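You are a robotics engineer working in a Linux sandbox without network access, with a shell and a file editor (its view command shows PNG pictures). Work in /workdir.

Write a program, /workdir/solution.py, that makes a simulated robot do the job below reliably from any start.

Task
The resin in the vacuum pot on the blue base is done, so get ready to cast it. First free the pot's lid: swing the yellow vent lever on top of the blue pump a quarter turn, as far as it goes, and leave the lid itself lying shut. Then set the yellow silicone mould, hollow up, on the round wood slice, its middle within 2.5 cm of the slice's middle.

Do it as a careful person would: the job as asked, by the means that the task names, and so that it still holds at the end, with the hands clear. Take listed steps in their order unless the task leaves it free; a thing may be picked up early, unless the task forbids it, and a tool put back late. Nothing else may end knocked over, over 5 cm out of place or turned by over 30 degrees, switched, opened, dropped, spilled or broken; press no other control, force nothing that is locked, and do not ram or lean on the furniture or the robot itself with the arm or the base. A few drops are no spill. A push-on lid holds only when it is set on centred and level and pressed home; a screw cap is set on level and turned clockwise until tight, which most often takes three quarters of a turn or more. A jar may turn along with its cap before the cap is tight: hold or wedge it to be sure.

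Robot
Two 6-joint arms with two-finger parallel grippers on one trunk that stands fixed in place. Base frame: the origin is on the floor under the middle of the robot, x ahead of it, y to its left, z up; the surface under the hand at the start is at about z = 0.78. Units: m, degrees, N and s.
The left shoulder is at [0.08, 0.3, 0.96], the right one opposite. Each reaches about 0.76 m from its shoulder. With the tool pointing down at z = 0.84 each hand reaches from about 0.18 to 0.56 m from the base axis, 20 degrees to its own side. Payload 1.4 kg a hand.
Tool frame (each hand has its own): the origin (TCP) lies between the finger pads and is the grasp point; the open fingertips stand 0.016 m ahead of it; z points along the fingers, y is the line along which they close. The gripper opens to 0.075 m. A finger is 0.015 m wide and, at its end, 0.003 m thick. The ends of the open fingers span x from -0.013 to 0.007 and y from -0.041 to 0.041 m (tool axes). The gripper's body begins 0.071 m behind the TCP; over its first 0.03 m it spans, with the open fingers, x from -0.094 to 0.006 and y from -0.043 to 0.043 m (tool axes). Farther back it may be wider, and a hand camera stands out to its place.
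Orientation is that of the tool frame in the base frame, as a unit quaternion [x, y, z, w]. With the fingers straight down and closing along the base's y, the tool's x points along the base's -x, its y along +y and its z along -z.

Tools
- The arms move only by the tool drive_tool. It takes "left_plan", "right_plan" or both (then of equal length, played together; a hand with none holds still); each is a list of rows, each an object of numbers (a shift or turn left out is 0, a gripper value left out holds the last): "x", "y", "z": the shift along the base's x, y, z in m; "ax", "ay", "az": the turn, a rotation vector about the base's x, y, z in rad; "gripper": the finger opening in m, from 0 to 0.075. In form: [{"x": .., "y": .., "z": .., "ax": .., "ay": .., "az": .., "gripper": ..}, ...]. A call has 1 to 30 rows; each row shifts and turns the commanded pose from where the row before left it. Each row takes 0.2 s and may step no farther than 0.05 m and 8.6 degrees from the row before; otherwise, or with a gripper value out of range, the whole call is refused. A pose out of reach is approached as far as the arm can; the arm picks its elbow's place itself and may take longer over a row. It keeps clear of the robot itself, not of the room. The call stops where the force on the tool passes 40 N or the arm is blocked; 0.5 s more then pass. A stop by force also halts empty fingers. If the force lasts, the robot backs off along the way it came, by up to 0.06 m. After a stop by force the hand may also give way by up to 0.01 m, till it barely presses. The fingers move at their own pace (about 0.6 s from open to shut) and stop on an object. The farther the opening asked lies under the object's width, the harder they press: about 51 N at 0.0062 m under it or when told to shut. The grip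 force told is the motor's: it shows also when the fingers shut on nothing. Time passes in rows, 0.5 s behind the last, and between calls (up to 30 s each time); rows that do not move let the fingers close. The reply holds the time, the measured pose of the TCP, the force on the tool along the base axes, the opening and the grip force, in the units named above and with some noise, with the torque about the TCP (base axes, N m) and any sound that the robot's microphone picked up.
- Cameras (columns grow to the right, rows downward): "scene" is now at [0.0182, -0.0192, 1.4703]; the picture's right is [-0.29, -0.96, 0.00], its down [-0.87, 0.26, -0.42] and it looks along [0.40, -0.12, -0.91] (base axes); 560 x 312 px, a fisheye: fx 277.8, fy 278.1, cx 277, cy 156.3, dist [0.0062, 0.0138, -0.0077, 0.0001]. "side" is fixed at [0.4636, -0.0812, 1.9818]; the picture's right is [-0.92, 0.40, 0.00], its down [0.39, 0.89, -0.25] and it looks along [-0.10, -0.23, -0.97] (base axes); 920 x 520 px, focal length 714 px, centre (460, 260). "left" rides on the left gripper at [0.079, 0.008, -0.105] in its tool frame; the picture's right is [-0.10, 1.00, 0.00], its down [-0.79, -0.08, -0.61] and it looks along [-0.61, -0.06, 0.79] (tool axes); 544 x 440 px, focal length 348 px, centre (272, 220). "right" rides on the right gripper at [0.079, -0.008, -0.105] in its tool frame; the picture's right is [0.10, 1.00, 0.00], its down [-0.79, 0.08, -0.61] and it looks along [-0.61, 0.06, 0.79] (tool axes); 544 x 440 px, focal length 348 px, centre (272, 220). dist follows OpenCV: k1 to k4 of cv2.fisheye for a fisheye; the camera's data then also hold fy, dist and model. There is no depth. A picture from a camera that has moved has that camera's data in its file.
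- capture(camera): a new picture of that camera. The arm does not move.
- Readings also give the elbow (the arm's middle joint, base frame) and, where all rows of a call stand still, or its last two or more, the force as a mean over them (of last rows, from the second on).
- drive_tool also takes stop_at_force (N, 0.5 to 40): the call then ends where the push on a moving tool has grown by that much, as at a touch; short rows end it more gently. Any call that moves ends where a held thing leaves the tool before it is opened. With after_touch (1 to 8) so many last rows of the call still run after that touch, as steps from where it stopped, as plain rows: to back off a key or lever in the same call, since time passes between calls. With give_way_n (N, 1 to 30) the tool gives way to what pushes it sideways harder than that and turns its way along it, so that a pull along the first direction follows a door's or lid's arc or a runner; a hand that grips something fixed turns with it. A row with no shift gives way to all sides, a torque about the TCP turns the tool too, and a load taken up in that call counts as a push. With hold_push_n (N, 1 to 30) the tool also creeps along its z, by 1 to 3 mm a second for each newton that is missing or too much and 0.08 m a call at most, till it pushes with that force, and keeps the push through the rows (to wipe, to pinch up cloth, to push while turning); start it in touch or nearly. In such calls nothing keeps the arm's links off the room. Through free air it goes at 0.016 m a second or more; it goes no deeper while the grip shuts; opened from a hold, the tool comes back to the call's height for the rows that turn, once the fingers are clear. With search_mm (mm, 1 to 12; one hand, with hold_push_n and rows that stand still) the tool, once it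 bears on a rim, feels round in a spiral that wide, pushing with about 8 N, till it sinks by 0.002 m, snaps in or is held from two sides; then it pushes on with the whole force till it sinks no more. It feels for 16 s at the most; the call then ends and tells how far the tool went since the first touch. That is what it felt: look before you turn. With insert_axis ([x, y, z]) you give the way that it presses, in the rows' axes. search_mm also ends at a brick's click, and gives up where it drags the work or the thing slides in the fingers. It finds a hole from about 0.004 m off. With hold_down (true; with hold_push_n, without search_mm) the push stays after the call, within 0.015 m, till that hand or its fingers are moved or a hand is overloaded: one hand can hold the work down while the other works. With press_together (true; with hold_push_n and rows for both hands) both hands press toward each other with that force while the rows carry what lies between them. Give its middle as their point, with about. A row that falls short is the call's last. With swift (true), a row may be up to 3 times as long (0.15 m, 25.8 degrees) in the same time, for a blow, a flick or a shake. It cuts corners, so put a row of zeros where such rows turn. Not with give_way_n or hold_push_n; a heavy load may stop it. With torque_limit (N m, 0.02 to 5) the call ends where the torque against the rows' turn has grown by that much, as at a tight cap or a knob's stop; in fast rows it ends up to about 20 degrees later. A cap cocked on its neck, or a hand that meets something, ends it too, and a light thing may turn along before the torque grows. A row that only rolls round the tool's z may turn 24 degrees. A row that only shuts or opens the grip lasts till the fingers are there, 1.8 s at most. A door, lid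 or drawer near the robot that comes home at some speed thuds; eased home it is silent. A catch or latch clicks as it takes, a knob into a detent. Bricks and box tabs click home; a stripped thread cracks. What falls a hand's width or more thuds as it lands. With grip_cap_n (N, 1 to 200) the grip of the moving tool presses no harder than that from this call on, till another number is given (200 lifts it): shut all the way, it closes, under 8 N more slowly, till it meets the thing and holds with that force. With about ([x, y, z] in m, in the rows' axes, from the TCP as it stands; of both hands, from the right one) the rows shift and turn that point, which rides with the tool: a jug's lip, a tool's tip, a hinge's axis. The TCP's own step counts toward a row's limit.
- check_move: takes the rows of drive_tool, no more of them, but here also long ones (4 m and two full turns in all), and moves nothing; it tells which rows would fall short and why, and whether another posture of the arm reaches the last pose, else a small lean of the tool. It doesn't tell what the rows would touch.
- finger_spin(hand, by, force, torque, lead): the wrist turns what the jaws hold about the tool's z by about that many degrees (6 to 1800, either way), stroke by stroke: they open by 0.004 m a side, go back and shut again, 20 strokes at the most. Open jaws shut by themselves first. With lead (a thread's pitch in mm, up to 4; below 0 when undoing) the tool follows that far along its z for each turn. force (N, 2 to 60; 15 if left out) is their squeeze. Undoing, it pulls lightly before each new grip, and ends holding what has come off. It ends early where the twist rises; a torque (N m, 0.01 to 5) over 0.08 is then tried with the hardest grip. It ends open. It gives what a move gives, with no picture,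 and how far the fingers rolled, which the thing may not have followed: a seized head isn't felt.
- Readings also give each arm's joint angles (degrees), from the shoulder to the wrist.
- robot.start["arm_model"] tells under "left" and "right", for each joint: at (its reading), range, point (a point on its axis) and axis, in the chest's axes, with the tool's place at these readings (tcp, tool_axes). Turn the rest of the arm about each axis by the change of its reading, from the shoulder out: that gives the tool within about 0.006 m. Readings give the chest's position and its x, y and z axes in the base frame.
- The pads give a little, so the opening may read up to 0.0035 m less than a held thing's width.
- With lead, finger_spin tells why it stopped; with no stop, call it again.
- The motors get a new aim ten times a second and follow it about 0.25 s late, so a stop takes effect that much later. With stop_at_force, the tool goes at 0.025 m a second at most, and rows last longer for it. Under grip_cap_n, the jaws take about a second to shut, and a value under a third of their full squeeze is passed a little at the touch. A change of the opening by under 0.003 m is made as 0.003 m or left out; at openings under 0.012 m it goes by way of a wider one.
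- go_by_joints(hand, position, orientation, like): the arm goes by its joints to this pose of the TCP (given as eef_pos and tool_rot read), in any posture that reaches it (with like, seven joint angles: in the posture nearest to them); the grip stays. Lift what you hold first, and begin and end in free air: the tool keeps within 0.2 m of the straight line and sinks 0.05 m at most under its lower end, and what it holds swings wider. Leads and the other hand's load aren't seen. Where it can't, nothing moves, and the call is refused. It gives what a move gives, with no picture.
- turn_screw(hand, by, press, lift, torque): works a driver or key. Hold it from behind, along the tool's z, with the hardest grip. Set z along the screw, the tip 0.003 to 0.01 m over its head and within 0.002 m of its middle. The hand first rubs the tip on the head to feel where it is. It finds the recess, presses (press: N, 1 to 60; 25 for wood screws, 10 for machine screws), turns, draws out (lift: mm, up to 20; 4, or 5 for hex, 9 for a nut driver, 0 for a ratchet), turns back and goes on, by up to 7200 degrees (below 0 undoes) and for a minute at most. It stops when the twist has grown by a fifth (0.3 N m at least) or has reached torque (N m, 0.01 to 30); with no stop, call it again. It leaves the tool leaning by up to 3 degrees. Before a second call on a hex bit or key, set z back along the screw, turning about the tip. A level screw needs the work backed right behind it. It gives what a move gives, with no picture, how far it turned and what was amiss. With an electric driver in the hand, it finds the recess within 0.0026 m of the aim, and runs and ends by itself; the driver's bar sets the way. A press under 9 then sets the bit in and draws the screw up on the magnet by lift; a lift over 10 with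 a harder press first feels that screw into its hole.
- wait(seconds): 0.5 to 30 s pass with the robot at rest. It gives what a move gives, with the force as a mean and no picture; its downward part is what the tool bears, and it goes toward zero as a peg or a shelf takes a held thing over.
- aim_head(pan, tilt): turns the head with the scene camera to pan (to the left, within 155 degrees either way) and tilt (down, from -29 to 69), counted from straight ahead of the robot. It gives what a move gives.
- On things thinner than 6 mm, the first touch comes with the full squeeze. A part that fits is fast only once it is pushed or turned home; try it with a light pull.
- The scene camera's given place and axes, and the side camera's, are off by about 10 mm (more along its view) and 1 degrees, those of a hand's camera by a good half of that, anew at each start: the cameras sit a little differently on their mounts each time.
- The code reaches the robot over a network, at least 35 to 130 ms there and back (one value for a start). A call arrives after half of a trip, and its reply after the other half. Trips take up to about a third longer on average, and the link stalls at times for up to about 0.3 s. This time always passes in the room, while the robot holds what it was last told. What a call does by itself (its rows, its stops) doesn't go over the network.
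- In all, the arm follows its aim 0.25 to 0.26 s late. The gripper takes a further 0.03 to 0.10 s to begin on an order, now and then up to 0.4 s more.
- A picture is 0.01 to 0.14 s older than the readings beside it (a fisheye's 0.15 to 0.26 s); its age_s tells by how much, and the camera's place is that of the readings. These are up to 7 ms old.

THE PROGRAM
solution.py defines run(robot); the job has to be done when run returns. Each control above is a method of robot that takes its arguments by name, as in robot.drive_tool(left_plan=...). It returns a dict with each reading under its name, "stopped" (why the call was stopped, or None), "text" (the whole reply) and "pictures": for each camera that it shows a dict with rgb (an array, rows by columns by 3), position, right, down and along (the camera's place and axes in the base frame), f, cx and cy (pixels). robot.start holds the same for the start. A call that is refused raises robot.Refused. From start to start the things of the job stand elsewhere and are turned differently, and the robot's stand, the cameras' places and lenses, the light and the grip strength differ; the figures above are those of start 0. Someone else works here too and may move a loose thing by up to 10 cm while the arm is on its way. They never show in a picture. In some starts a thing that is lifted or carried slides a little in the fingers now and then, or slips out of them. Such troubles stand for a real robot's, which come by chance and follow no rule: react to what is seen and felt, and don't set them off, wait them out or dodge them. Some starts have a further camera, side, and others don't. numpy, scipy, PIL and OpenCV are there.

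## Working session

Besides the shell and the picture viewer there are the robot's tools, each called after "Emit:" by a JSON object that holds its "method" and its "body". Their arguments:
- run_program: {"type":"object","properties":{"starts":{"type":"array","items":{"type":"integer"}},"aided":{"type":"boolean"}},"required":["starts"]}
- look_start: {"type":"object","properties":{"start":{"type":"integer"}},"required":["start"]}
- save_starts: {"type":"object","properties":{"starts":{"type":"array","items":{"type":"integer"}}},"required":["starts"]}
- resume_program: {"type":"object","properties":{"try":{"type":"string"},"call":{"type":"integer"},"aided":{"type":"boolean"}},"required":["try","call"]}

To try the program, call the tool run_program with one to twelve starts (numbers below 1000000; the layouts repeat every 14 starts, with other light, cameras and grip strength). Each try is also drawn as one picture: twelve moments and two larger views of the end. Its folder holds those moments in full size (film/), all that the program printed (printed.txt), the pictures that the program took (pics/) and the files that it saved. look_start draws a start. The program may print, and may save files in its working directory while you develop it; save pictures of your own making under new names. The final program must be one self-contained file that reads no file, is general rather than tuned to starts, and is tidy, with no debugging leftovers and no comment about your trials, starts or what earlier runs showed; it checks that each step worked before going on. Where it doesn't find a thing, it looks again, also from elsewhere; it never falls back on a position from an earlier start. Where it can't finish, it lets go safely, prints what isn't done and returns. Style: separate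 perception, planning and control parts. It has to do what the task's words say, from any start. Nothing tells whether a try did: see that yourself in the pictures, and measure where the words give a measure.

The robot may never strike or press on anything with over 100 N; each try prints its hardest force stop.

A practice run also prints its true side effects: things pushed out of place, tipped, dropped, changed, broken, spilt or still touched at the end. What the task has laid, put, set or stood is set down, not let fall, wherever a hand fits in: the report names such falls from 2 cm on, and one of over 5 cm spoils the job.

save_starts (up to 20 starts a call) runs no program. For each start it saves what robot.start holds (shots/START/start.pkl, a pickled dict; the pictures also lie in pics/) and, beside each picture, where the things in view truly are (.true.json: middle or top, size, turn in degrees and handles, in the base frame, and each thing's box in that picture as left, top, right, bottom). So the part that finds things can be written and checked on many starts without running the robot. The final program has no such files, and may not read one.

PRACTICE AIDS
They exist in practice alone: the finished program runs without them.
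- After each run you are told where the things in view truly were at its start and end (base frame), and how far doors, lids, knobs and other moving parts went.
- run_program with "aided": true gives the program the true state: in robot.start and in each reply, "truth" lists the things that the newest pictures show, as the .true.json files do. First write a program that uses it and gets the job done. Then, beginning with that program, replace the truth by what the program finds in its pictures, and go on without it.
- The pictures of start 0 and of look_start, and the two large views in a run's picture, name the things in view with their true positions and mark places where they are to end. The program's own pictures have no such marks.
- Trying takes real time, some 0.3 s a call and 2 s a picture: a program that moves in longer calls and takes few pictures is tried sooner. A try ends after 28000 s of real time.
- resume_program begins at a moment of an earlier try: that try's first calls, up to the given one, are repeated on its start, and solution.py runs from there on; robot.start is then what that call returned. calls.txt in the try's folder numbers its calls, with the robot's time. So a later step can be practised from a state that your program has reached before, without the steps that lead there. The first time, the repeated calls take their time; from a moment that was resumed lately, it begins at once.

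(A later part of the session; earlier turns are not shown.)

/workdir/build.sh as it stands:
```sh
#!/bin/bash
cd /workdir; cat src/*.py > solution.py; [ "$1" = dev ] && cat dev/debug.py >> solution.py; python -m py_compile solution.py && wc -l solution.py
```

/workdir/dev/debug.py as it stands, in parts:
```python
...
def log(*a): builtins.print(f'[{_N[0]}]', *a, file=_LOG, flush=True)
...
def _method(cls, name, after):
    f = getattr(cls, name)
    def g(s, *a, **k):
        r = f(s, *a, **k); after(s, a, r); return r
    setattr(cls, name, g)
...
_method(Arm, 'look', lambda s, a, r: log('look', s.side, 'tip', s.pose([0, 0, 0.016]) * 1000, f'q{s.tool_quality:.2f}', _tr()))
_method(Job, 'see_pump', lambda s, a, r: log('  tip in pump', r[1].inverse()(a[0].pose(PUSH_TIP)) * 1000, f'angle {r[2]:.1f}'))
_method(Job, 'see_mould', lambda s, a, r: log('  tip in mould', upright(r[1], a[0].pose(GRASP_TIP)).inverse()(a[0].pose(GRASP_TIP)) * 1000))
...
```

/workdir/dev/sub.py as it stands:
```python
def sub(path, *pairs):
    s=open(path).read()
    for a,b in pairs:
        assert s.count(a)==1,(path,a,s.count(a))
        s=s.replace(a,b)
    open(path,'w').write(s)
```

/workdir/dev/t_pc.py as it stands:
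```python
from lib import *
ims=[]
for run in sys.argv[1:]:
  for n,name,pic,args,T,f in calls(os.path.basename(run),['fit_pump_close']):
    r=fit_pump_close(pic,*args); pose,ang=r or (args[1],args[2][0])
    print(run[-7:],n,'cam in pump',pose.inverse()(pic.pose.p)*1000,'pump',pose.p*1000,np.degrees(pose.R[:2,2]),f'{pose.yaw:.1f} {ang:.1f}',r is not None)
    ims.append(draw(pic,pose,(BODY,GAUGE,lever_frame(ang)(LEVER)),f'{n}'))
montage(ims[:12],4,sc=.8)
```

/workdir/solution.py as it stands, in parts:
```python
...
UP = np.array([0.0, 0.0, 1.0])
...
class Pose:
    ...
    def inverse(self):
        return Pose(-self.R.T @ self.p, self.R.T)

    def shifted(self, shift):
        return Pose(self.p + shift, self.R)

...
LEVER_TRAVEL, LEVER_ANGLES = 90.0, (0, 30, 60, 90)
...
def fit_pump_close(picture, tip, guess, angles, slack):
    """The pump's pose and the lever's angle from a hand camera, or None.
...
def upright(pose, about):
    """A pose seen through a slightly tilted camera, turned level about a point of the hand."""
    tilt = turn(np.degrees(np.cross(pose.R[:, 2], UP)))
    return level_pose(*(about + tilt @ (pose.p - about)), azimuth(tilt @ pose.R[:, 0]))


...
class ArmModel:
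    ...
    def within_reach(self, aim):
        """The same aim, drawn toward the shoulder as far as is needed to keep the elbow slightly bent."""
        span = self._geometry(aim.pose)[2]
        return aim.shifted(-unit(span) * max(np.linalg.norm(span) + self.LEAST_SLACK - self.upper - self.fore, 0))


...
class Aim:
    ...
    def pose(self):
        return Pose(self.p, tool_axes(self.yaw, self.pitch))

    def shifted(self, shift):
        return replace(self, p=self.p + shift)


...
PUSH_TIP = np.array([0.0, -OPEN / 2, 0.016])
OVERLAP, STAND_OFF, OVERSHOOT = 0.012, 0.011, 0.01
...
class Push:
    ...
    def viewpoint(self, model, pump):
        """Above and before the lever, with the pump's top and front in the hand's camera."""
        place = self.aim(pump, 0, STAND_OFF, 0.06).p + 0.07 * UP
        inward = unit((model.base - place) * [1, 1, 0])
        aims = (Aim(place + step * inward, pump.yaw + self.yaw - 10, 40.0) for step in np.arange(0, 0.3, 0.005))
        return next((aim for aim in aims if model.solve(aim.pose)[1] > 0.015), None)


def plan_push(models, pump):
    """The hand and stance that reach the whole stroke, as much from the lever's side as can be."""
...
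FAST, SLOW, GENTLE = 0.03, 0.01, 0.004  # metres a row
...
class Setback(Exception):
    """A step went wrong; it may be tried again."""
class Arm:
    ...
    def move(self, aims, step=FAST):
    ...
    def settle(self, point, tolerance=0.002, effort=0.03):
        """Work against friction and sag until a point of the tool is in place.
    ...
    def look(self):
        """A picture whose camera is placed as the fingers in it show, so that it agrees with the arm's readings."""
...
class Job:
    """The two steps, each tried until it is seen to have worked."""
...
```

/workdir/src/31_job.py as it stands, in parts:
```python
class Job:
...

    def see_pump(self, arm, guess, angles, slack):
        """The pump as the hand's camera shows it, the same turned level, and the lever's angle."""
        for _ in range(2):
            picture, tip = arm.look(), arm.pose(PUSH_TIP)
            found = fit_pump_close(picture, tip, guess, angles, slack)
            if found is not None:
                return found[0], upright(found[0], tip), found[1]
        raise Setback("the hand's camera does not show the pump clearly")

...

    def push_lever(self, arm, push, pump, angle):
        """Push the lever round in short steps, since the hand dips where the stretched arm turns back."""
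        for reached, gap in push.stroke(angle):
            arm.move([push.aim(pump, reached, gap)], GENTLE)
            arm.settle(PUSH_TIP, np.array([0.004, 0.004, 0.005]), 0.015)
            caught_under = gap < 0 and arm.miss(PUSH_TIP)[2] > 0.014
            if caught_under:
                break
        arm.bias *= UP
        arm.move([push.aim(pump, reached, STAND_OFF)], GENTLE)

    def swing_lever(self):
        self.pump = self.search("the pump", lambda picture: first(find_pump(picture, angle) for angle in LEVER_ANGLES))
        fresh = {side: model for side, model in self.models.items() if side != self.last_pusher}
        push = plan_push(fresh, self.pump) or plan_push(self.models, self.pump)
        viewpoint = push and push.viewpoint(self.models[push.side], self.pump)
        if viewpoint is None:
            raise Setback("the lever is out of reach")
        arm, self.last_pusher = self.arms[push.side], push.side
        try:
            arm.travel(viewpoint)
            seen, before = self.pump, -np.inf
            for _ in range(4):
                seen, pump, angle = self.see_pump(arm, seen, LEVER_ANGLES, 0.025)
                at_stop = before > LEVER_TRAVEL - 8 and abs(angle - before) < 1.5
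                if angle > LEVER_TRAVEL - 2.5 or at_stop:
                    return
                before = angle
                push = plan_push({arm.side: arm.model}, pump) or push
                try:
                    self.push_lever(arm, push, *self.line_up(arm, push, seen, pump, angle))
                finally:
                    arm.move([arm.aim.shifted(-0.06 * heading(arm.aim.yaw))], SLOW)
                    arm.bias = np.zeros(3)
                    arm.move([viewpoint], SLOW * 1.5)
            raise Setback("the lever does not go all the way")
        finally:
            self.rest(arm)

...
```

Emit:
{"method": "run_program", "body": {"starts": [26,40,32,43], "aided": true}}

```text
start 26: the program ran to its end; ended at 152 s after 115 calls; force stops 0; side effects: none; picture: runs/016_start26/film.png
truly, at the start (base frame, m): vent valve middle [0.75, 0.055, 0.959], turned to 0.0 degrees (shut 0.0, open 90.0); yellow silicone mould middle [0.302, 0.163, 0.788], turned 162.0 degrees; large wood slice face top [0.415, 0.19, 0.794], turned -140.0 degrees; rough wood slice middle [0.415, 0.19, 0.787], turned -90.0 degrees; big rusty nail middle [0.506, -0.382, 0.786], turned -97.0 degrees; big rusty nail middle [0.484, -0.429, 0.786], turned 124.0 degrees; rusty nail middle [0.553, -0.33, 0.785], turned -73.0 degrees; rusty nail middle [0.508, -0.415, 0.785], turned 34.0 degrees; kitchen scale tare button middle [0.496, -0.168, 0.799], slid to -0.0 (shut 0.0, open 0.002); rusty nail middle [0.532, -0.434, 0.785], turned -117.0 degrees; compass middle [0.546, -0.434, 0.79], turned -73.0 degrees; rusty nail middle [0.618, -0.333, 0.785], turned -45.0 degrees; dry piece of bark middle [0.631, -0.388, 0.786], turned -90.0 degrees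; kitchen scale middle [0.58, -0.11, 0.789], turned -88.0 degrees; resin-wet nail middle [0.52, -0.579, 0.792], turned -90.0 degrees; resin-wet nail middle [0.515, -0.581, 0.792], turned 91.0 degrees
truly, at the end (base frame, m): vent valve middle [0.733, 0.072, 0.959], turned to 90.0 degrees (shut 0.0, open 90.0); yellow silicone mould middle [0.418, 0.187, 0.802], turned 169.0 degrees; large wood slice face top [0.415, 0.19, 0.794], turned -140.0 degrees; rough wood slice middle [0.415, 0.19, 0.787], turned -90.0 degrees; big rusty nail middle [0.506, -0.382, 0.786], turned -97.0 degrees; kitchen scale tare button middle [0.496, -0.168, 0.799], slid to -0.0 (shut 0.0, open 0.002); big rusty nail middle [0.484, -0.429, 0.786], turned 124.0 degrees; rusty nail middle [0.508, -0.415, 0.785], turned 34.0 degrees; rusty nail middle [0.553, -0.33, 0.785], turned -73.0 degrees; rusty nail middle [0.532, -0.434, 0.785], turned -117.0 degrees; compass needle middle [0.544, -0.435, 0.792], turned to 0.0 degrees (shut 0.0, open 360.0); compass middle [0.546, -0.434, 0.79], turned -73.0 degrees; rusty nail middle [0.618, -0.333, 0.785], turned -45.0 degrees; dry piece of bark middle [0.631, -0.388, 0.786], turned -90.0 degrees; kitchen scale middle [0.58, -0.11, 0.789], turned -88.0 degrees; resin-wet nail middle [0.52, -0.579, 0.792], turned -90.0 degrees
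truly, parts that move: vent valve turns from 0 (shut) to 90 (open) degrees: 0 at the start, 0 to 90 on the way, 90 at the end; kitchen scale tare button slides from 0 (shut) to 2 (open) mm: -0 at the start, -0 to -0 on the way, -0 at the end; vacuum pump switch turns from -14 (shut) to 14 (open) degrees: -14 at the start, -14 to -14 on the way, -14 at the end; degasser lid turns from 0 (shut) to 100 (open) degrees: -0 at the start, -0 to -0 on the way, -0 at the end; work lamp arm turns from 0 (shut) to -75 (open) degrees: 0 at the start, 0 to 0 on the way, 0 at the end; vacuum gauge needle turns from 0 (shut) to 275 (open) degrees: -0 at the start, -0 to -0 on the way, -0 at the end; work lamp switch turns from -14 (shut) to 14 (open) degrees: 14 at the start, 14 to 14 on the way, 14 at the end; compass needle turns from 0 (shut) to 360 (open) degrees: 0 at the start, 0 to 0 on the way, 0 at the end
Setback: the mould lies where this hand cannot take it.
Done: the pot is vented and the mould lies on the slice.

start 40: the program ran to its end; ended at 134 s after 108 calls; force stops 0; side effects: none; picture: runs/016_start40/film.png
truly, at the start (base frame, m): vent valve middle [0.75, 0.055, 0.959], turned to 0.0 degrees (shut 0.0, open 90.0); yellow silicone mould middle [0.302, 0.163, 0.788], turned 162.0 degrees; large wood slice face top [0.415, 0.19, 0.794], turned -140.0 degrees; rough wood slice middle [0.415, 0.19, 0.787], turned -90.0 degrees; big rusty nail middle [0.506, -0.382, 0.786], turned -97.0 degrees; kitchen scale tare button middle [0.496, -0.168, 0.799], slid to -0.0 (shut 0.0, open 0.002); rusty nail middle [0.553, -0.33, 0.785], turned -73.0 degrees; big rusty nail middle [0.484, -0.429, 0.786], turned 124.0 degrees; rusty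 nail middle [0.508, -0.415, 0.785], turned 34.0 degrees; rusty nail middle [0.532, -0.434, 0.785], turned -117.0 degrees; rusty nail middle [0.618, -0.333, 0.785], turned -45.0 degrees; dry piece of bark middle [0.631, -0.388, 0.786], turned -90.0 degrees; kitchen scale middle [0.58, -0.11, 0.789], turned -88.0 degrees; resin-coated bark middle [0.536, -0.582, 0.787], turned -90.0 degrees; foam brush middle [0.639, -0.554, 0.79], turned -121.0 degrees; vacuum pump switch middle [0.685, 0.072, 0.838], turned to -14.0 degrees (shut -14.0, open 14.0)
truly, at the end (base frame, m): vent valve middle [0.733, 0.072, 0.959], turned to 90.0 degrees (shut 0.0, open 90.0); yellow silicone mould middle [0.418, 0.187, 0.802], turned 162.0 degrees; large wood slice face top [0.415, 0.19, 0.794], turned -140.0 degrees; rough wood slice middle [0.415, 0.19, 0.787], turned -90.0 degrees; big rusty nail middle [0.506, -0.382, 0.786], turned -97.0 degrees; kitchen scale tare button middle [0.496, -0.168, 0.799], slid to -0.0 (shut 0.0, open 0.002); big rusty nail middle [0.484, -0.429, 0.786], turned 124.0 degrees; rusty nail middle [0.508, -0.415, 0.785], turned 34.0 degrees; rusty nail middle [0.553, -0.33, 0.785], turned -73.0 degrees; rusty nail middle [0.532, -0.434, 0.785], turned -117.0 degrees; compass needle middle [0.544, -0.435, 0.792], turned to 0.0 degrees (shut 0.0, open 360.0); compass middle [0.546, -0.434, 0.79], turned -73.0 degrees; rusty nail middle [0.618, -0.333, 0.785], turned -45.0 degrees; kitchen scale middle [0.58, -0.11, 0.789], turned -88.0 degrees; dry piece of bark middle [0.631, -0.388, 0.786], turned -90.0 degrees; resin-wet nail middle [0.52, -0.579, 0.792], turned -90.0 degrees
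truly, parts that move: vent valve turns from 0 (shut) to 90 (open) degrees: 0 at the start, 0 to 90 on the way, 90 at the end; kitchen scale tare button slides from 0 (shut) to 2 (open) mm: -0 at the start, -0 to -0 on the way, -0 at the end; vacuum pump switch turns from -14 (shut) to 14 (open) degrees: -14 at the start, -14 to -14 on the way, -14 at the end; degasser lid turns from 0 (shut) to 100 (open) degrees: -0 at the start, -0 to -0 on the way, -0 at the end; work lamp arm turns from 0 (shut) to -75 (open) degrees: 0 at the start, 0 to 0 on the way, 0 at the end; vacuum gauge needle turns from 0 (shut) to 275 (open) degrees: -0 at the start, -0 to -0 on the way, -0 at the end; work lamp switch turns from -14 (shut) to 14 (open) degrees: 14 at the start, 14 to 14 on the way, 14 at the end; compass needle turns from 0 (shut) to 360 (open) degrees: 0 at the start, 0 to 0 on the way, 0 at the end
Done: the pot is vented and the mould lies on the slice.

start 32: the program ran to its end; ended at 115 s after 98 calls; force stops 0; side effects: none; picture: runs/016_start32/film.png
truly, at the start (base frame, m): vent valve middle [0.75, 0.005, 0.959], turned to 0.0 degrees (shut 0.0, open 90.0); yellow silicone mould middle [0.333, 0.123, 0.788], turned 78.0 degrees; large wood slice face top [0.527, 0.14, 0.794], turned -140.0 degrees; big rusty nail middle [0.506, -0.432, 0.786], turned -97.0 degrees; rusty nail middle [0.553, -0.38, 0.785], turned -73.0 degrees; rusty nail middle [0.508, -0.465, 0.785], turned 34.0 degrees; big rusty nail middle [0.484, -0.479, 0.786], turned 124.0 degrees; rough wood slice middle [0.527, 0.14, 0.787], turned -90.0 degrees; kitchen scale tare button middle [0.608, -0.218, 0.799], slid to -0.0 (shut 0.0, open 0.002);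 rusty nail middle [0.532, -0.484, 0.785], turned -117.0 degrees; rusty nail middle [0.618, -0.383, 0.785], turned -45.0 degrees; compass needle middle [0.544, -0.485, 0.792], turned to 0.0 degrees (shut 0.0, open 360.0); compass middle [0.546, -0.484, 0.79], turned -73.0 degrees; dry piece of bark middle [0.631, -0.438, 0.786], turned -90.0 degrees; kitchen scale middle [0.692, -0.16, 0.789], turned -88.0 degrees; resin-coated bark middle [0.536, -0.632, 0.787], turned -90.0 degrees
truly, at the end (base frame, m): vent valve middle [0.733, 0.022, 0.959], turned to 90.0 degrees (shut 0.0, open 90.0); yellow silicone mould middle [0.527, 0.14, 0.802], turned 78.0 degrees; large wood slice face top [0.527, 0.14, 0.794], turned -140.0 degrees; big rusty nail middle [0.506, -0.432, 0.786], turned -97.0 degrees; rusty nail middle [0.553, -0.38, 0.785], turned -73.0 degrees; big rusty nail middle [0.484, -0.479, 0.786], turned 124.0 degrees; rusty nail middle [0.508, -0.465, 0.785], turned 34.0 degrees; rough wood slice middle [0.527, 0.14, 0.787], turned -90.0 degrees; rusty nail middle [0.532, -0.484, 0.785], turned -117.0 degrees; kitchen scale tare button middle [0.608, -0.218, 0.799], slid to -0.0 (shut 0.0, open 0.002); compass needle middle [0.544, -0.485, 0.792], turned to 0.0 degrees (shut 0.0, open 360.0); compass middle [0.546, -0.484, 0.79], turned -73.0 degrees; rusty nail middle [0.618, -0.383, 0.785], turned -45.0 degrees; dry piece of bark middle [0.631, -0.438, 0.786], turned -90.0 degrees; kitchen scale middle [0.692, -0.16, 0.789], turned -88.0 degrees
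truly, parts that move: vent valve turns from 0 (shut) to 90 (open) degrees: 0 at the start, 0 to 90 on the way, 90 at the end; kitchen scale tare button slides from 0 (shut) to 2 (open) mm: -0 at the start, -0 to -0 on the way, -0 at the end; compass needle turns from 0 (shut) to 360 (open) degrees: 0 at the start, 0 to 0 on the way, 0 at the end; vacuum pump switch turns from -14 (shut) to 14 (open) degrees: -14 at the start, -14 to -14 on the way, -14 at the end; degasser lid turns from 0 (shut) to 100 (open) degrees: -0 at the start, -0 to -0 on the way, -0 at the end; work lamp arm turns from 0 (shut) to -75 (open) degrees: 0 at the start, 0 to 0 on the way, 0 at the end; vacuum gauge needle turns from 0 (shut) to 275 (open) degrees: -0 at the start, -0 to -0 on the way, -0 at the end; work lamp switch turns from -14 (shut) to 14 (open) degrees: 14 at the start, 14 to 14 on the way, 14 at the end
Done: the pot is vented and the mould lies on the slice.

start 43: the program ran to its end; ended at 123 s after 98 calls; force stops 0; side effects: none; picture: runs/016_start43/film.png
truly, at the start (base frame, m): vent valve middle [0.545, 0.7, 0.959], turned to 0.0 degrees (shut 0.0, open 90.0); yellow silicone mould middle [0.381, 0.172, 0.788], turned -136.0 degrees; large wood slice face top [0.294, 0.327, 0.794], turned 138.0 degrees; plastic cup middle [0.368, 0.75, 0.871], turned 0.0 degrees; degasser lid middle [0.368, 0.754, 0.954], turned to -0.0 degrees (shut 0.0, open 100.0); sponge middle [-0.06, 0.63, 0.816]; vacuum pump switch middle [0.528, 0.635, 0.838], turned to -14.0 degrees (shut -14.0, open 14.0); rough wood slice middle [0.294, 0.327, 0.787], turned -172.0 degrees
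truly, at the end (base frame, m): vent valve middle [0.528, 0.683, 0.959], turned to 90.0 degrees (shut 0.0, open 90.0); yellow silicone mould middle [0.289, 0.332, 0.802], turned -135.0 degrees; large wood slice face top [0.294, 0.327, 0.794], turned 138.0 degrees; degasser lid middle [0.368, 0.754, 0.954], turned to -0.0 degrees (shut 0.0, open 100.0); sponge middle [-0.06, 0.63, 0.816]; plastic cup middle [0.368, 0.75, 0.871], turned 0.0 degrees; rough wood slice middle [0.294, 0.327, 0.787], turned -172.0 degrees; vacuum pump switch middle [0.528, 0.635, 0.838], turned to -14.0 degrees (shut -14.0, open 14.0)
truly, parts that move: vent valve turns from 0 (shut) to 90 (open) degrees: 0 at the start, 0 to 90 on the way, 90 at the end; degasser lid turns from 0 (shut) to 100 (open) degrees: -0 at the start, -0 to -0 on the way, -0 at the end; vacuum pump switch turns from -14 (shut) to 14 (open) degrees: -14 at the start, -14 to -14 on the way, -14 at the end; kitchen scale tare button slides from 0 (shut) to 2 (open) mm: -0 at the start, -0 to -0 on the way, -0 at the end; vacuum gauge needle turns from 0 (shut) to 275 (open) degrees: -0 at the start, -0 to -0 on the way, -0 at the end; work lamp switch turns from -14 (shut) to 14 (open) degrees: 14 at the start, 14 to 14 on the way, 14 at the end
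Done: the pot is vented and the mould lies on the slice.
```

```bash
cd /workdir && python dev/rs.py runs/016_*; grep -h "plan_push" runs/016_*/log.txt; cat >> solution.py <<'E'
_init = Job.__init__
def _forced(s, r): _init(s, r); s.last_pusher = 'right'
Job.__init__ = _forced
E
```

```text
016_start26 F16 dz-4..12 dxy8 P p0 p1 p0 p1 p89 m s PICK 69 85 m m <[83] PRINT Setback: the mould lies where this hand cannot take it.> m s PICK 67 120 m m m G0.0545 m s m s- G0.0749 m s
016_start32 F12 dz0..2 dxy5 P p0 p0 p0 p0 p90 m s PICK 346 75 m m m m m G0.0548 m s G0.0747 m s
016_start40 F15 dz-4..5 dxy4 P p0 p0 p0 p0 p0 p90 m s PICK 70 85 m m m G0.0545 m s m s G0.0745 m s
016_start43 F16 dz-3..4 dxy15 P p0 p0 p0 p0 p88 m s PICK 321 85 m m m G0.0546 m s m s G0.0745 m s
[3] plan_push Push(side='right', yaw=38, pitch=-5)
[6] plan_push Push(side='right', yaw=40, pitch=-5)
[3] plan_push Push(side='right', yaw=38, pitch=-5)
[6] plan_push Push(side='right', yaw=52, pitch=-5)
[3] plan_push Push(side='right', yaw=38, pitch=-5)
[6] plan_push Push(side='right', yaw=40, pitch=-5)
[3] plan_push Push(side='left', yaw=8, pitch=10)
[7] plan_push Push(side='left', yaw=8, pitch=10)
```

Emit:
{"method": "run_program", "body": {"starts": [12,3], "aided": true}}

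```text
start 12: the program ran to its end; ended at 185 s after 143 calls; force stops 0; side effects: none; picture: runs/017_start12/film.png
truly, at the start (base frame, m): vent valve middle [0.75, 0.055, 0.959], turned to 0.0 degrees (shut 0.0, open 90.0); yellow silicone mould middle [0.302, 0.163, 0.788], turned 162.0 degrees; large wood slice face top [0.415, 0.19, 0.794], turned -140.0 degrees; rough wood slice middle [0.415, 0.19, 0.787], turned -90.0 degrees; big rusty nail middle [0.506, -0.382, 0.786], turned -97.0 degrees; big rusty nail middle [0.484, -0.429, 0.786], turned 124.0 degrees; rusty nail middle [0.553, -0.33, 0.785], turned -73.0 degrees; kitchen scale tare button middle [0.496, -0.168, 0.799], slid to -0.0 (shut 0.0, open 0.002); rusty nail middle [0.508, -0.415, 0.785], turned 34.0 degrees; rusty nail middle [0.532, -0.434, 0.785], turned -117.0 degrees; compass middle [0.546, -0.434, 0.79], turned -73.0 degrees; rusty nail middle [0.618, -0.333, 0.785], turned -45.0 degrees; dry piece of bark middle [0.631, -0.388, 0.786], turned -90.0 degrees; kitchen scale middle [0.58, -0.11, 0.789], turned -88.0 degrees; resin-wet nail middle [0.52, -0.579, 0.792], turned -90.0 degrees; resin-wet nail middle [0.515, -0.581, 0.792], turned 91.0 degrees
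truly, at the end (base frame, m): vent valve middle [0.733, 0.072, 0.959], turned to 90.0 degrees (shut 0.0, open 90.0); yellow silicone mould middle [0.414, 0.189, 0.802], turned 142.0 degrees; large wood slice face top [0.415, 0.19, 0.794], turned -140.0 degrees; rough wood slice middle [0.415, 0.19, 0.787], turned -90.0 degrees; big rusty nail middle [0.506, -0.382, 0.786], turned -97.0 degrees; kitchen scale tare button middle [0.496, -0.168, 0.799], slid to -0.0 (shut 0.0, open 0.002); big rusty nail middle [0.484, -0.429, 0.786], turned 124.0 degrees; rusty nail middle [0.508, -0.415, 0.785], turned 34.0 degrees; rusty nail middle [0.553, -0.33, 0.785], turned -73.0 degrees; rusty nail middle [0.532, -0.434, 0.785], turned -117.0 degrees; compass needle middle [0.544, -0.435, 0.792], turned to 0.0 degrees (shut 0.0, open 360.0); compass middle [0.546, -0.434, 0.79], turned -73.0 degrees; rusty nail middle [0.618, -0.333, 0.785], turned -45.0 degrees; kitchen scale middle [0.58, -0.11, 0.789], turned -88.0 degrees; dry piece of bark middle [0.631, -0.388, 0.786], turned -90.0 degrees; resin-wet nail middle [0.52, -0.579, 0.792], turned -90.0 degrees
truly, parts that move: vent valve turns from 0 (shut) to 90 (open) degrees: 0 at the start, 0 to 90 on the way, 90 at the end; kitchen scale tare button slides from 0 (shut) to 2 (open) mm: -0 at the start, -0 to -0 on the way, -0 at the end; vacuum pump switch turns from -14 (shut) to 14 (open) degrees: -14 at the start, -14 to -14 on the way, -14 at the end; degasser lid turns from 0 (shut) to 100 (open) degrees: -0 at the start, -0 to -0 on the way, -0 at the end; vacuum gauge needle turns from 0 (shut) to 275 (open) degrees: -0 at the start, -0 to -0 on the way, -0 at the end; work lamp arm turns from 0 (shut) to -75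 (open) degrees: 0 at the start, 0 to 0 on the way, 0 at the end; work lamp switch turns from -14 (shut) to 14 (open) degrees: 14 at the start, 14 to 14 on the way, 14 at the end; compass needle turns from 0 (shut) to 360 (open) degrees: 0 at the start, 0 to 0 on the way, 0 at the end
Setback: the hand's camera does not show the pump clearly.
Done: the pot is vented and the mould lies on the slice.

start 3: the program ran to its end; ended at 152 s after 110 calls; force stops 0; side effects: none; picture: runs/017_start3/film.png
truly, at the start (base frame, m): vent valve middle [0.75, 0.005, 0.959], turned to 0.0 degrees (shut 0.0, open 90.0); yellow silicone mould middle [0.23, 0.075, 0.788], turned 70.0 degrees; large wood slice face top [0.247, 0.209, 0.794], turned -96.0 degrees; kitchen scale tare button middle [0.441, -0.152, 0.799], slid to -0.0 (shut 0.0, open 0.002); big rusty nail middle [0.506, -0.432, 0.786], turned -97.0 degrees; rusty nail middle [0.553, -0.38, 0.785], turned -73.0 degrees; rough wood slice middle [0.247, 0.209, 0.787], turned -46.0 degrees; rusty nail middle [0.508, -0.465, 0.785], turned 34.0 degrees; big rusty nail middle [0.484, -0.479, 0.786], turned 124.0 degrees; rusty nail middle [0.532, -0.484, 0.785], turned -117.0 degrees; rusty nail middle [0.618, -0.383, 0.785], turned -45.0 degrees; compass middle [0.546, -0.484, 0.79], turned -73.0 degrees; kitchen scale middle [0.525, -0.094, 0.789], turned -88.0 degrees; dry piece of bark middle [0.631, -0.438, 0.786], turned -90.0 degrees; resin-wet nail middle [0.52, -0.629, 0.792], turned -90.0 degrees; resin-wet nail middle [0.515, -0.631, 0.792], turned 91.0 degrees
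truly, at the end (base frame, m): vent valve middle [0.733, 0.022, 0.959], turned to 90.0 degrees (shut 0.0, open 90.0); yellow silicone mould middle [0.25, 0.209, 0.802], turned 140.0 degrees; large wood slice face top [0.247, 0.209, 0.794], turned -96.0 degrees; rough wood slice middle [0.247, 0.209, 0.787], turned -46.0 degrees; kitchen scale tare button middle [0.441, -0.152, 0.799], slid to -0.0 (shut 0.0, open 0.002); big rusty nail middle [0.506, -0.432, 0.786], turned -97.0 degrees; rusty nail middle [0.553, -0.38, 0.785], turned -73.0 degrees; big rusty nail middle [0.484, -0.479, 0.786], turned 124.0 degrees; rusty nail middle [0.508, -0.465, 0.785], turned 34.0 degrees; rusty nail middle [0.532, -0.484, 0.785], turned -117.0 degrees; kitchen scale middle [0.525, -0.094, 0.789], turned -88.0 degrees; compass needle middle [0.544, -0.485, 0.792], turned to 0.0 degrees (shut 0.0, open 360.0); compass middle [0.546, -0.484, 0.79], turned -73.0 degrees; rusty nail middle [0.618, -0.383, 0.785], turned -45.0 degrees; dry piece of bark middle [0.631, -0.438, 0.786], turned -90.0 degrees; resin-coated bark middle [0.536, -0.632, 0.787], turned -90.0 degrees
truly, parts that move: vent valve turns from 0 (shut) to 90 (open) degrees: 0 at the start, 0 to 90 on the way, 90 at the end; kitchen scale tare button slides from 0 (shut) to 2 (open) mm: -0 at the start, -0 to -0 on the way, -0 at the end; vacuum pump switch turns from -14 (shut) to 14 (open) degrees: -14 at the start, -14 to -14 on the way, -14 at the end; degasser lid turns from 0 (shut) to 100 (open) degrees: -0 at the start, -0 to -0 on the way, -0 at the end; vacuum gauge needle turns from 0 (shut) to 275 (open) degrees: -0 at the start, -0 to -0 on the way, -0 at the end; work lamp arm turns from 0 (shut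) to -75 (open) degrees: 0 at the start, 0 to 0 on the way, 0 at the end; work lamp switch turns from -14 (shut) to 14 (open) degrees: 14 at the start, 14 to 14 on the way, 14 at the end; compass needle turns from 0 (shut) to 360 (open) degrees: 0 at the start, 0 to 0 on the way, 0 at the end
Setback: the hand's camera does not show the pump clearly.
Done: the pot is vented and the mould lies on the slice.
```

```bash
cd /workdir && python dev/rs.py runs/017_*; grep "plan_push\|tip in pump\|settled" runs/017_start12/log.txt | head -20; cd dev; python t_pc.py 017_start12 | cut -c1-150 | head -12
```

```text
017_start12 F13 dz-10..5 dxy8 P p0 p1 p0 p- p- <[23] PRINT Setback: the hand's camera does not show the pump clearly.> P p0 p1 p0 p1 p1 p89 m s PICK 68 85 m m m G0.0546 m s m s G0.0749 m s
017_start3 F15 dz-1..1 dxy5 P p0 p1 p0 p- p- <[23] PRINT Setback: the hand's camera does not show the pump clearly.> P p0 p0 p0 p0 p89 m s PICK 335 110 m m m G0.0541 m s m s- G0.075 m s
[3] plan_push Push(side='left', yaw=4, pitch=-5)
[6]   tip in pump [-131.8  -23.7  232.9] angle 0.0
[6] plan_push Push(side='left', yaw=12, pitch=-5)
[7]   settled miss [ 2.1 -2.8 -3.8] bias [0. 0. 0.] F [-6.5  5.1  0.8] lever 0.0
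[9]   tip in pump [-23.1 -59.8 181.2] angle 1.1
[12]   settled miss [ 0.5 -1.6  2.6] bias [ 3.   2.2 -6. ] F [-4.6  1.8  0.9] lever 0.0
[14]   tip in pump [ -8.4 -57.4 178.7] angle 0.0
[16]   settled miss [-0.6 -0.5  0.3] bias [ 3.   2.2 -9. ] F [-8.3  4.4  1.1] lever 0.0
[26] plan_push Push(side='right', yaw=38, pitch=-5)
[29]   tip in pump [-118.9 -150.9  253.5] angle 0.0
[29] plan_push Push(side='right', yaw=40, pitch=-5)
[30]   settled miss [ 0.8  0.6 -4.5] bias [0. 0. 0.] F [-6.5 -2.4  2.5] lever 0.0
[32]   tip in pump [-22.7 -76.8 185.4] angle 1.1
[39]   settled miss [-0.7  1.2 -0.7] bias [ 0.   2.5 16.5] F [ 0.1 -0.1 -2.6] lever 0.0
[41]   tip in pump [  4.1 -64.  180.1] angle 0.6
[50]   settled miss [ 0.  -0.1 -6.4] bias [-1.4  1.9 16.7] F [-5.  -3.4 -0.2] lever 0.0
[52]   tip in pump [ 18.3 -43.5 182.2] angle 1.1
[57]   settled miss [ 0.4 -0.9  1.2] bias [-1.4  1.9 -7.3] F [-2.3 -0.8  1.3] lever 0.0
[59]   tip in pump [ 18.4 -42.9 174.6] angle 1.0
[62]   settled miss [ 1.1 -1.2  7.4] bias [-1.4  1.9  7.7] F [10.2  3.9 -3. ] lever 0.0
start12 6 cam in pump [-275.711   49.487  252.138] pump [760.127  58.645 797.309] [-2.813  1.8  ] 0.9 0.0 True
start12 9 cam in pump [-153.194  -27.446   89.618] pump [750.639  56.459 793.926] [-2.677  3.431] -0.3 1.1 True
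start12 14 cam in pump [-136.55   -21.573   85.856] pump [750.778  60.345 792.912] [-2.04  3.42] -0.1 0.0 True
start12 18 cam in pump [-115.664   -7.016   78.565] pump [760.127  58.645 797.309] [-2.813  1.8  ] 0.9 0.0 False
start12 20 cam in pump [-115.562   -6.919   78.562] pump [760.127  58.645 797.309] [-2.813  1.8  ] 0.9 0.0 False
start12 29 cam in pump [-259.407 -199.803  269.674] pump [754.143  70.544 768.78 ] [ 0.781 -0.251] -1.4 0.0 True
start12 32 cam in pump [-125.903 -132.137   91.947] pump [756.614  73.082 770.767] [ 1.748 -0.604] -0.7 1.1 True
start12 41 cam in pump [-100.178 -120.531   89.173] pump [755.888  77.577 773.419] [ 1.577 -0.732] -0.5 0.6 True
start12 52 cam in pump [ -84.818 -100.889   89.929] pump [758.316  77.682 773.568] [ 1.751 -0.452] -0.7 1.1 True
start12 59 cam in pump [-83.084 -99.232  80.229] pump [758.005  77.351 772.678] [ 1.824 -0.399] -0.6 1.0 True
start12 107 cam in pump [-260.606 -196.223  264.39 ] pump [751.347  66.671 769.855] [1.36  0.393] -0.8 89.3 True
```

View /workdir/dev/m0.png

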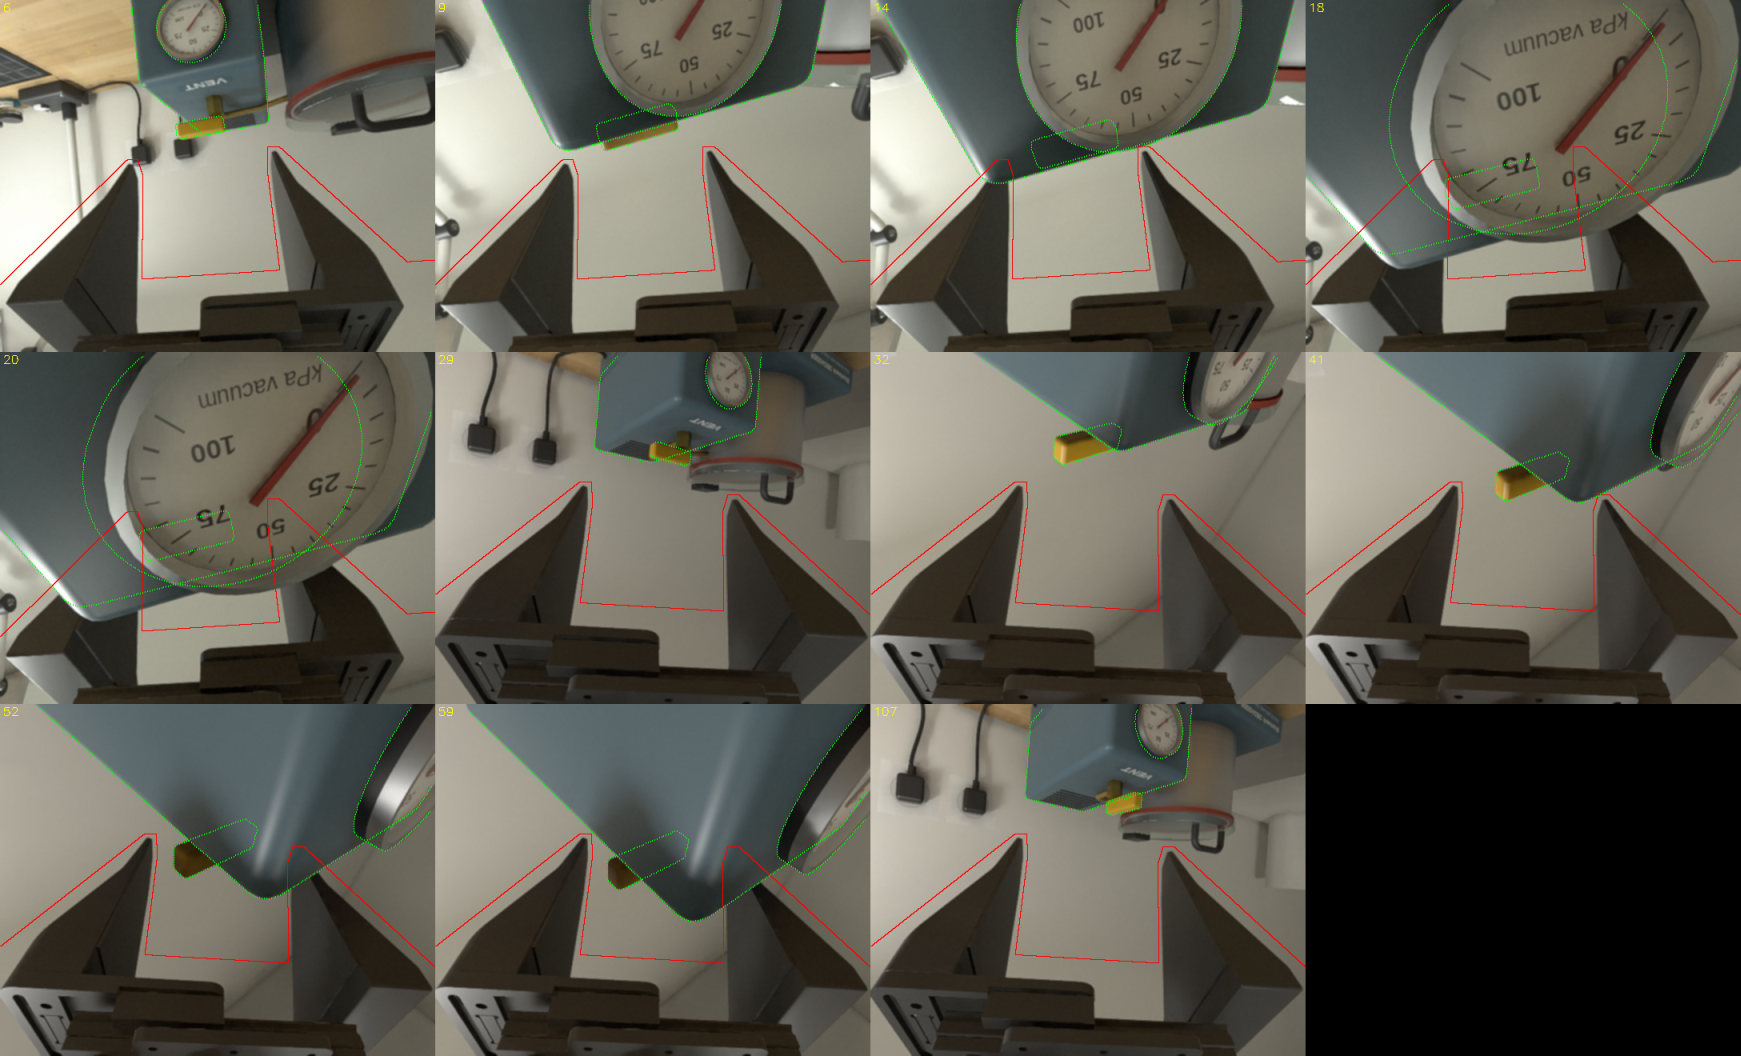

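```bash
cd /workdir && PYTHONPATH=dev python - <<'E'
from sub import sub
s=open('src/31_job.py').read()
a=s.index("    def see_pump("); b=s.index("    def push_lever(")
s=s[:a]+'''    def see_pump(self, arm, guess):
        """The pump and the lever's angle as the hand's camera shows them from the viewpoint."""
        for _ in range(2):
            found = fit_pump_close(arm.look(), arm.pose(PUSH_TIP), guess, LEVER_ANGLES, 0.025)
            if found is not None:
                return found
        raise Setback("the hand's camera does not show the pump clearly")

    def line_up(self, arm, push, seen, angle):
        """Bring the finger in beside the lever's back, a little low, and return the pump's pose as found on the way.

        Close views show little of the pump, so each is fitted from what was `seen` at the viewpoint.
        """
        def aim(back):
            return push.aim(pump, angle, STAND_OFF, back).shifted(-0.006 * UP * (back == 0))

        def off(goal):
            return np.linalg.norm((goal.pose(PUSH_TIP) - arm.pose(PUSH_TIP)) * [1, 1, 0.5])

        pump = upright(seen, arm.pose(PUSH_TIP))
        for back, tolerance in ((0.05, 0.02), (0.025, 0.006), (0.0, 0.003)):
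            for _ in range(3):
                arm.move([aim(back)], SLOW if back > 0.03 else GENTLE)
                arm.settle(PUSH_TIP, max(0.002, tolerance / 2))
                found = fit_pump_close(arm.look(), arm.pose(PUSH_TIP), seen, [angle], 0.008)
                if found is not None:
                    pump = upright(found[0], arm.pose(PUSH_TIP))
                if off(arm.model.within_reach(aim(back))) < tolerance:
                    break
        if off(aim(0)) > OVERLAP:
            raise Setback("the finger does not get to the lever")
        return pump

'''+s[b:]
open('src/31_job.py','w').write(s)
sub('src/31_job.py',
("seen, pump, angle = self.see_pump(arm, seen, LEVER_ANGLES, 0.025)","seen, angle = self.see_pump(arm, seen)"),
("push = plan_push({arm.side: arm.model}, pump) or push","push = plan_push({arm.side: arm.model}, upright(seen, arm.pose(PUSH_TIP))) or push"),
("self.push_lever(arm, push, *self.line_up(arm, push, seen, pump, angle))","self.push_lever(arm, push, self.line_up(arm, push, seen, angle), angle)"))
sub('dev/debug.py',
("""_method(Job, 'see_pump', lambda s, a, r: log('  tip in pump', r[1].inverse()(a[0].pose(PUSH_TIP)) * 1000, f'angle {r[2]:.1f}'))""",
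 """_method(Job, 'line_up', lambda s, a, r: log('  tip in pump', r.inverse()(a[0].pose(PUSH_TIP)) * 1000))"""))
E
./build.sh dev; cat >> solution.py <<'E'
_init = Job.__init__
def _forced(s, r): _init(s, r); s.last_pusher = 'right'
Job.__init__ = _forced
E
```

```text
1255 solution.py
```

Emit:
{"method": "run_program", "body": {"starts": [12,4], "aided": true}}

```text
start 12: the program ran to its end; ended at 132 s after 104 calls; force stops 0; side effects: none; picture: runs/018_start12/film.png
truly, at the start (base frame, m): vent valve middle [0.75, 0.055, 0.959], turned to 0.0 degrees (shut 0.0, open 90.0); yellow silicone mould middle [0.302, 0.163, 0.788], turned 162.0 degrees; large wood slice face top [0.415, 0.19, 0.794], turned -140.0 degrees; rough wood slice middle [0.415, 0.19, 0.787], turned -90.0 degrees; big rusty nail middle [0.506, -0.382, 0.786], turned -97.0 degrees; big rusty nail middle [0.484, -0.429, 0.786], turned 124.0 degrees; rusty nail middle [0.553, -0.33, 0.785], turned -73.0 degrees; kitchen scale tare button middle [0.496, -0.168, 0.799], slid to -0.0 (shut 0.0, open 0.002); rusty nail middle [0.508, -0.415, 0.785], turned 34.0 degrees; rusty nail middle [0.532, -0.434, 0.785], turned -117.0 degrees; compass middle [0.546, -0.434, 0.79], turned -73.0 degrees; rusty nail middle [0.618, -0.333, 0.785], turned -45.0 degrees; dry piece of bark middle [0.631, -0.388, 0.786], turned -90.0 degrees; kitchen scale middle [0.58, -0.11, 0.789], turned -88.0 degrees; resin-wet nail middle [0.52, -0.579, 0.792], turned -90.0 degrees; resin-wet nail middle [0.515, -0.581, 0.792], turned 91.0 degrees
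truly, at the end (base frame, m): vent valve middle [0.733, 0.072, 0.959], turned to 90.0 degrees (shut 0.0, open 90.0); yellow silicone mould middle [0.416, 0.189, 0.802], turned 142.0 degrees; large wood slice face top [0.415, 0.19, 0.794], turned -140.0 degrees; big rusty nail middle [0.506, -0.382, 0.786], turned -97.0 degrees; big rusty nail middle [0.484, -0.429, 0.786], turned 124.0 degrees; rusty nail middle [0.553, -0.33, 0.785], turned -73.0 degrees; kitchen scale tare button middle [0.496, -0.168, 0.799], slid to -0.0 (shut 0.0, open 0.002); rusty nail middle [0.508, -0.415, 0.785], turned 34.0 degrees; rusty nail middle [0.532, -0.434, 0.785], turned -117.0 degrees; compass middle [0.546, -0.434, 0.79], turned -73.0 degrees; rusty nail middle [0.618, -0.333, 0.785], turned -45.0 degrees; rough wood slice middle [0.415, 0.19, 0.787], turned -90.0 degrees; dry piece of bark middle [0.631, -0.388, 0.786], turned -90.0 degrees; kitchen scale middle [0.58, -0.11, 0.789], turned -88.0 degrees; resin-coated bark middle [0.536, -0.582, 0.787], turned -90.0 degrees; foam brush middle [0.639, -0.554, 0.79], turned -121.0 degrees
truly, parts that move: vent valve turns from 0 (shut) to 90 (open) degrees: 0 at the start, 0 to 90 on the way, 90 at the end; kitchen scale tare button slides from 0 (shut) to 2 (open) mm: -0 at the start, -0 to -0 on the way, -0 at the end; vacuum pump switch turns from -14 (shut) to 14 (open) degrees: -14 at the start, -14 to -14 on the way, -14 at the end; degasser lid turns from 0 (shut) to 100 (open) degrees: -0 at the start, -0 to -0 on the way, -0 at the end; vacuum gauge needle turns from 0 (shut) to 275 (open) degrees: -0 at the start, -0 to -0 on the way, -0 at the end
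Done: the pot is vented and the mould lies on the slice.

start 4: the program ran to its end; ended at 104 s after 83 calls; force stops 0; side effects: none; picture: runs/018_start4/film.png
truly, at the start (base frame, m): vent valve middle [0.75, 0.005, 0.959], turned to 0.0 degrees (shut 0.0, open 90.0); yellow silicone mould middle [0.333, 0.123, 0.788], turned 78.0 degrees; large wood slice face top [0.527, 0.14, 0.794], turned -140.0 degrees; big rusty nail middle [0.506, -0.432, 0.786], turned -97.0 degrees; rusty nail middle [0.553, -0.38, 0.785], turned -73.0 degrees; rusty nail middle [0.508, -0.465, 0.785], turned 34.0 degrees; big rusty nail middle [0.484, -0.479, 0.786], turned 124.0 degrees; rough wood slice middle [0.527, 0.14, 0.787], turned -90.0 degrees; kitchen scale tare button middle [0.608, -0.218, 0.799], slid to -0.0 (shut 0.0, open 0.002); rusty nail middle [0.532, -0.484, 0.785], turned -117.0 degrees; compass needle middle [0.544, -0.485, 0.792], turned to 0.0 degrees (shut 0.0, open 360.0); rusty nail middle [0.618, -0.383, 0.785], turned -45.0 degrees; compass middle [0.546, -0.484, 0.79], turned -73.0 degrees; dry piece of bark middle [0.631, -0.438, 0.786], turned -90.0 degrees; kitchen scale middle [0.692, -0.16, 0.789], turned -88.0 degrees; resin-coated bark middle [0.536, -0.632, 0.787], turned -90.0 degrees
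truly, at the end (base frame, m): vent valve middle [0.733, 0.022, 0.959], turned to 90.0 degrees (shut 0.0, open 90.0); yellow silicone mould middle [0.525, 0.14, 0.802], turned 79.0 degrees; large wood slice face top [0.527, 0.14, 0.794], turned -140.0 degrees; big rusty nail middle [0.506, -0.432, 0.786], turned -97.0 degrees; rusty nail middle [0.553, -0.38, 0.785], turned -73.0 degrees; rusty nail middle [0.508, -0.465, 0.785], turned 34.0 degrees; big rusty nail middle [0.484, -0.479, 0.786], turned 124.0 degrees; kitchen scale tare button middle [0.608, -0.218, 0.799], slid to -0.0 (shut 0.0, open 0.002); rusty nail middle [0.532, -0.484, 0.785], turned -117.0 degrees; compass needle middle [0.544, -0.485, 0.792], turned to 0.0 degrees (shut 0.0, open 360.0); rusty nail middle [0.618, -0.383, 0.785], turned -45.0 degrees; compass middle [0.546, -0.484, 0.79], turned -73.0 degrees; dry piece of bark middle [0.631, -0.438, 0.786], turned -90.0 degrees; rough wood slice middle [0.527, 0.14, 0.787], turned -90.0 degrees; kitchen scale middle [0.692, -0.16, 0.789], turned -88.0 degrees; resin-coated bark middle [0.536, -0.632, 0.787], turned -90.0 degrees
truly, parts that move: vent valve turns from 0 (shut) to 90 (open) degrees: 0 at the start, 0 to 90 on the way, 90 at the end; kitchen scale tare button slides from 0 (shut) to 2 (open) mm: -0 at the start, -0 to -0 on the way, -0 at the end; compass needle turns from 0 (shut) to 360 (open) degrees: 0 at the start, 0 to 0 on the way, 0 at the end; vacuum pump switch turns from -14 (shut) to 14 (open) degrees: -14 at the start, -14 to -14 on the way, -14 at the end; degasser lid turns from 0 (shut) to 100 (open) degrees: -0 at the start, -0 to -0 on the way, -0 at the end; vacuum gauge needle turns from 0 (shut) to 275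 (open) degrees: -0 at the start, -0 to -0 on the way, -0 at the end
Done: the pot is vented and the mould lies on the slice.
```

```bash
cd /workdir && python dev/rs.py runs/018_*; grep "plan_push\|tip in pump" runs/018_*/log.txt
```

```text
018_start12 F16 dz-4..1 dxy12 P p0 p1 p0 p- p89 m s PICK 68 85 m m m G0.0542 m s m s G0.0749 m s
018_start4 F16 dz-3..-1 dxy9 P p0 p0 p- p- p89 m s PICK 346 75 m m m G0.0545 m s G0.0751 m s
runs/018_start12/log.txt:[3] plan_push Push(side='left', yaw=4, pitch=-5)
runs/018_start12/log.txt:[6] plan_push Push(side='left', yaw=12, pitch=-5)
runs/018_start12/log.txt:[16]   tip in pump [ 20.4 -51.1 175.4]
runs/018_start4/log.txt:[3] plan_push Push(side='left', yaw=4, pitch=-5)
runs/018_start4/log.txt:[6] plan_push Push(side='left', yaw=4, pitch=-5)
runs/018_start4/log.txt:[18]   tip in pump [  9.5 -46.3 172.5]
```

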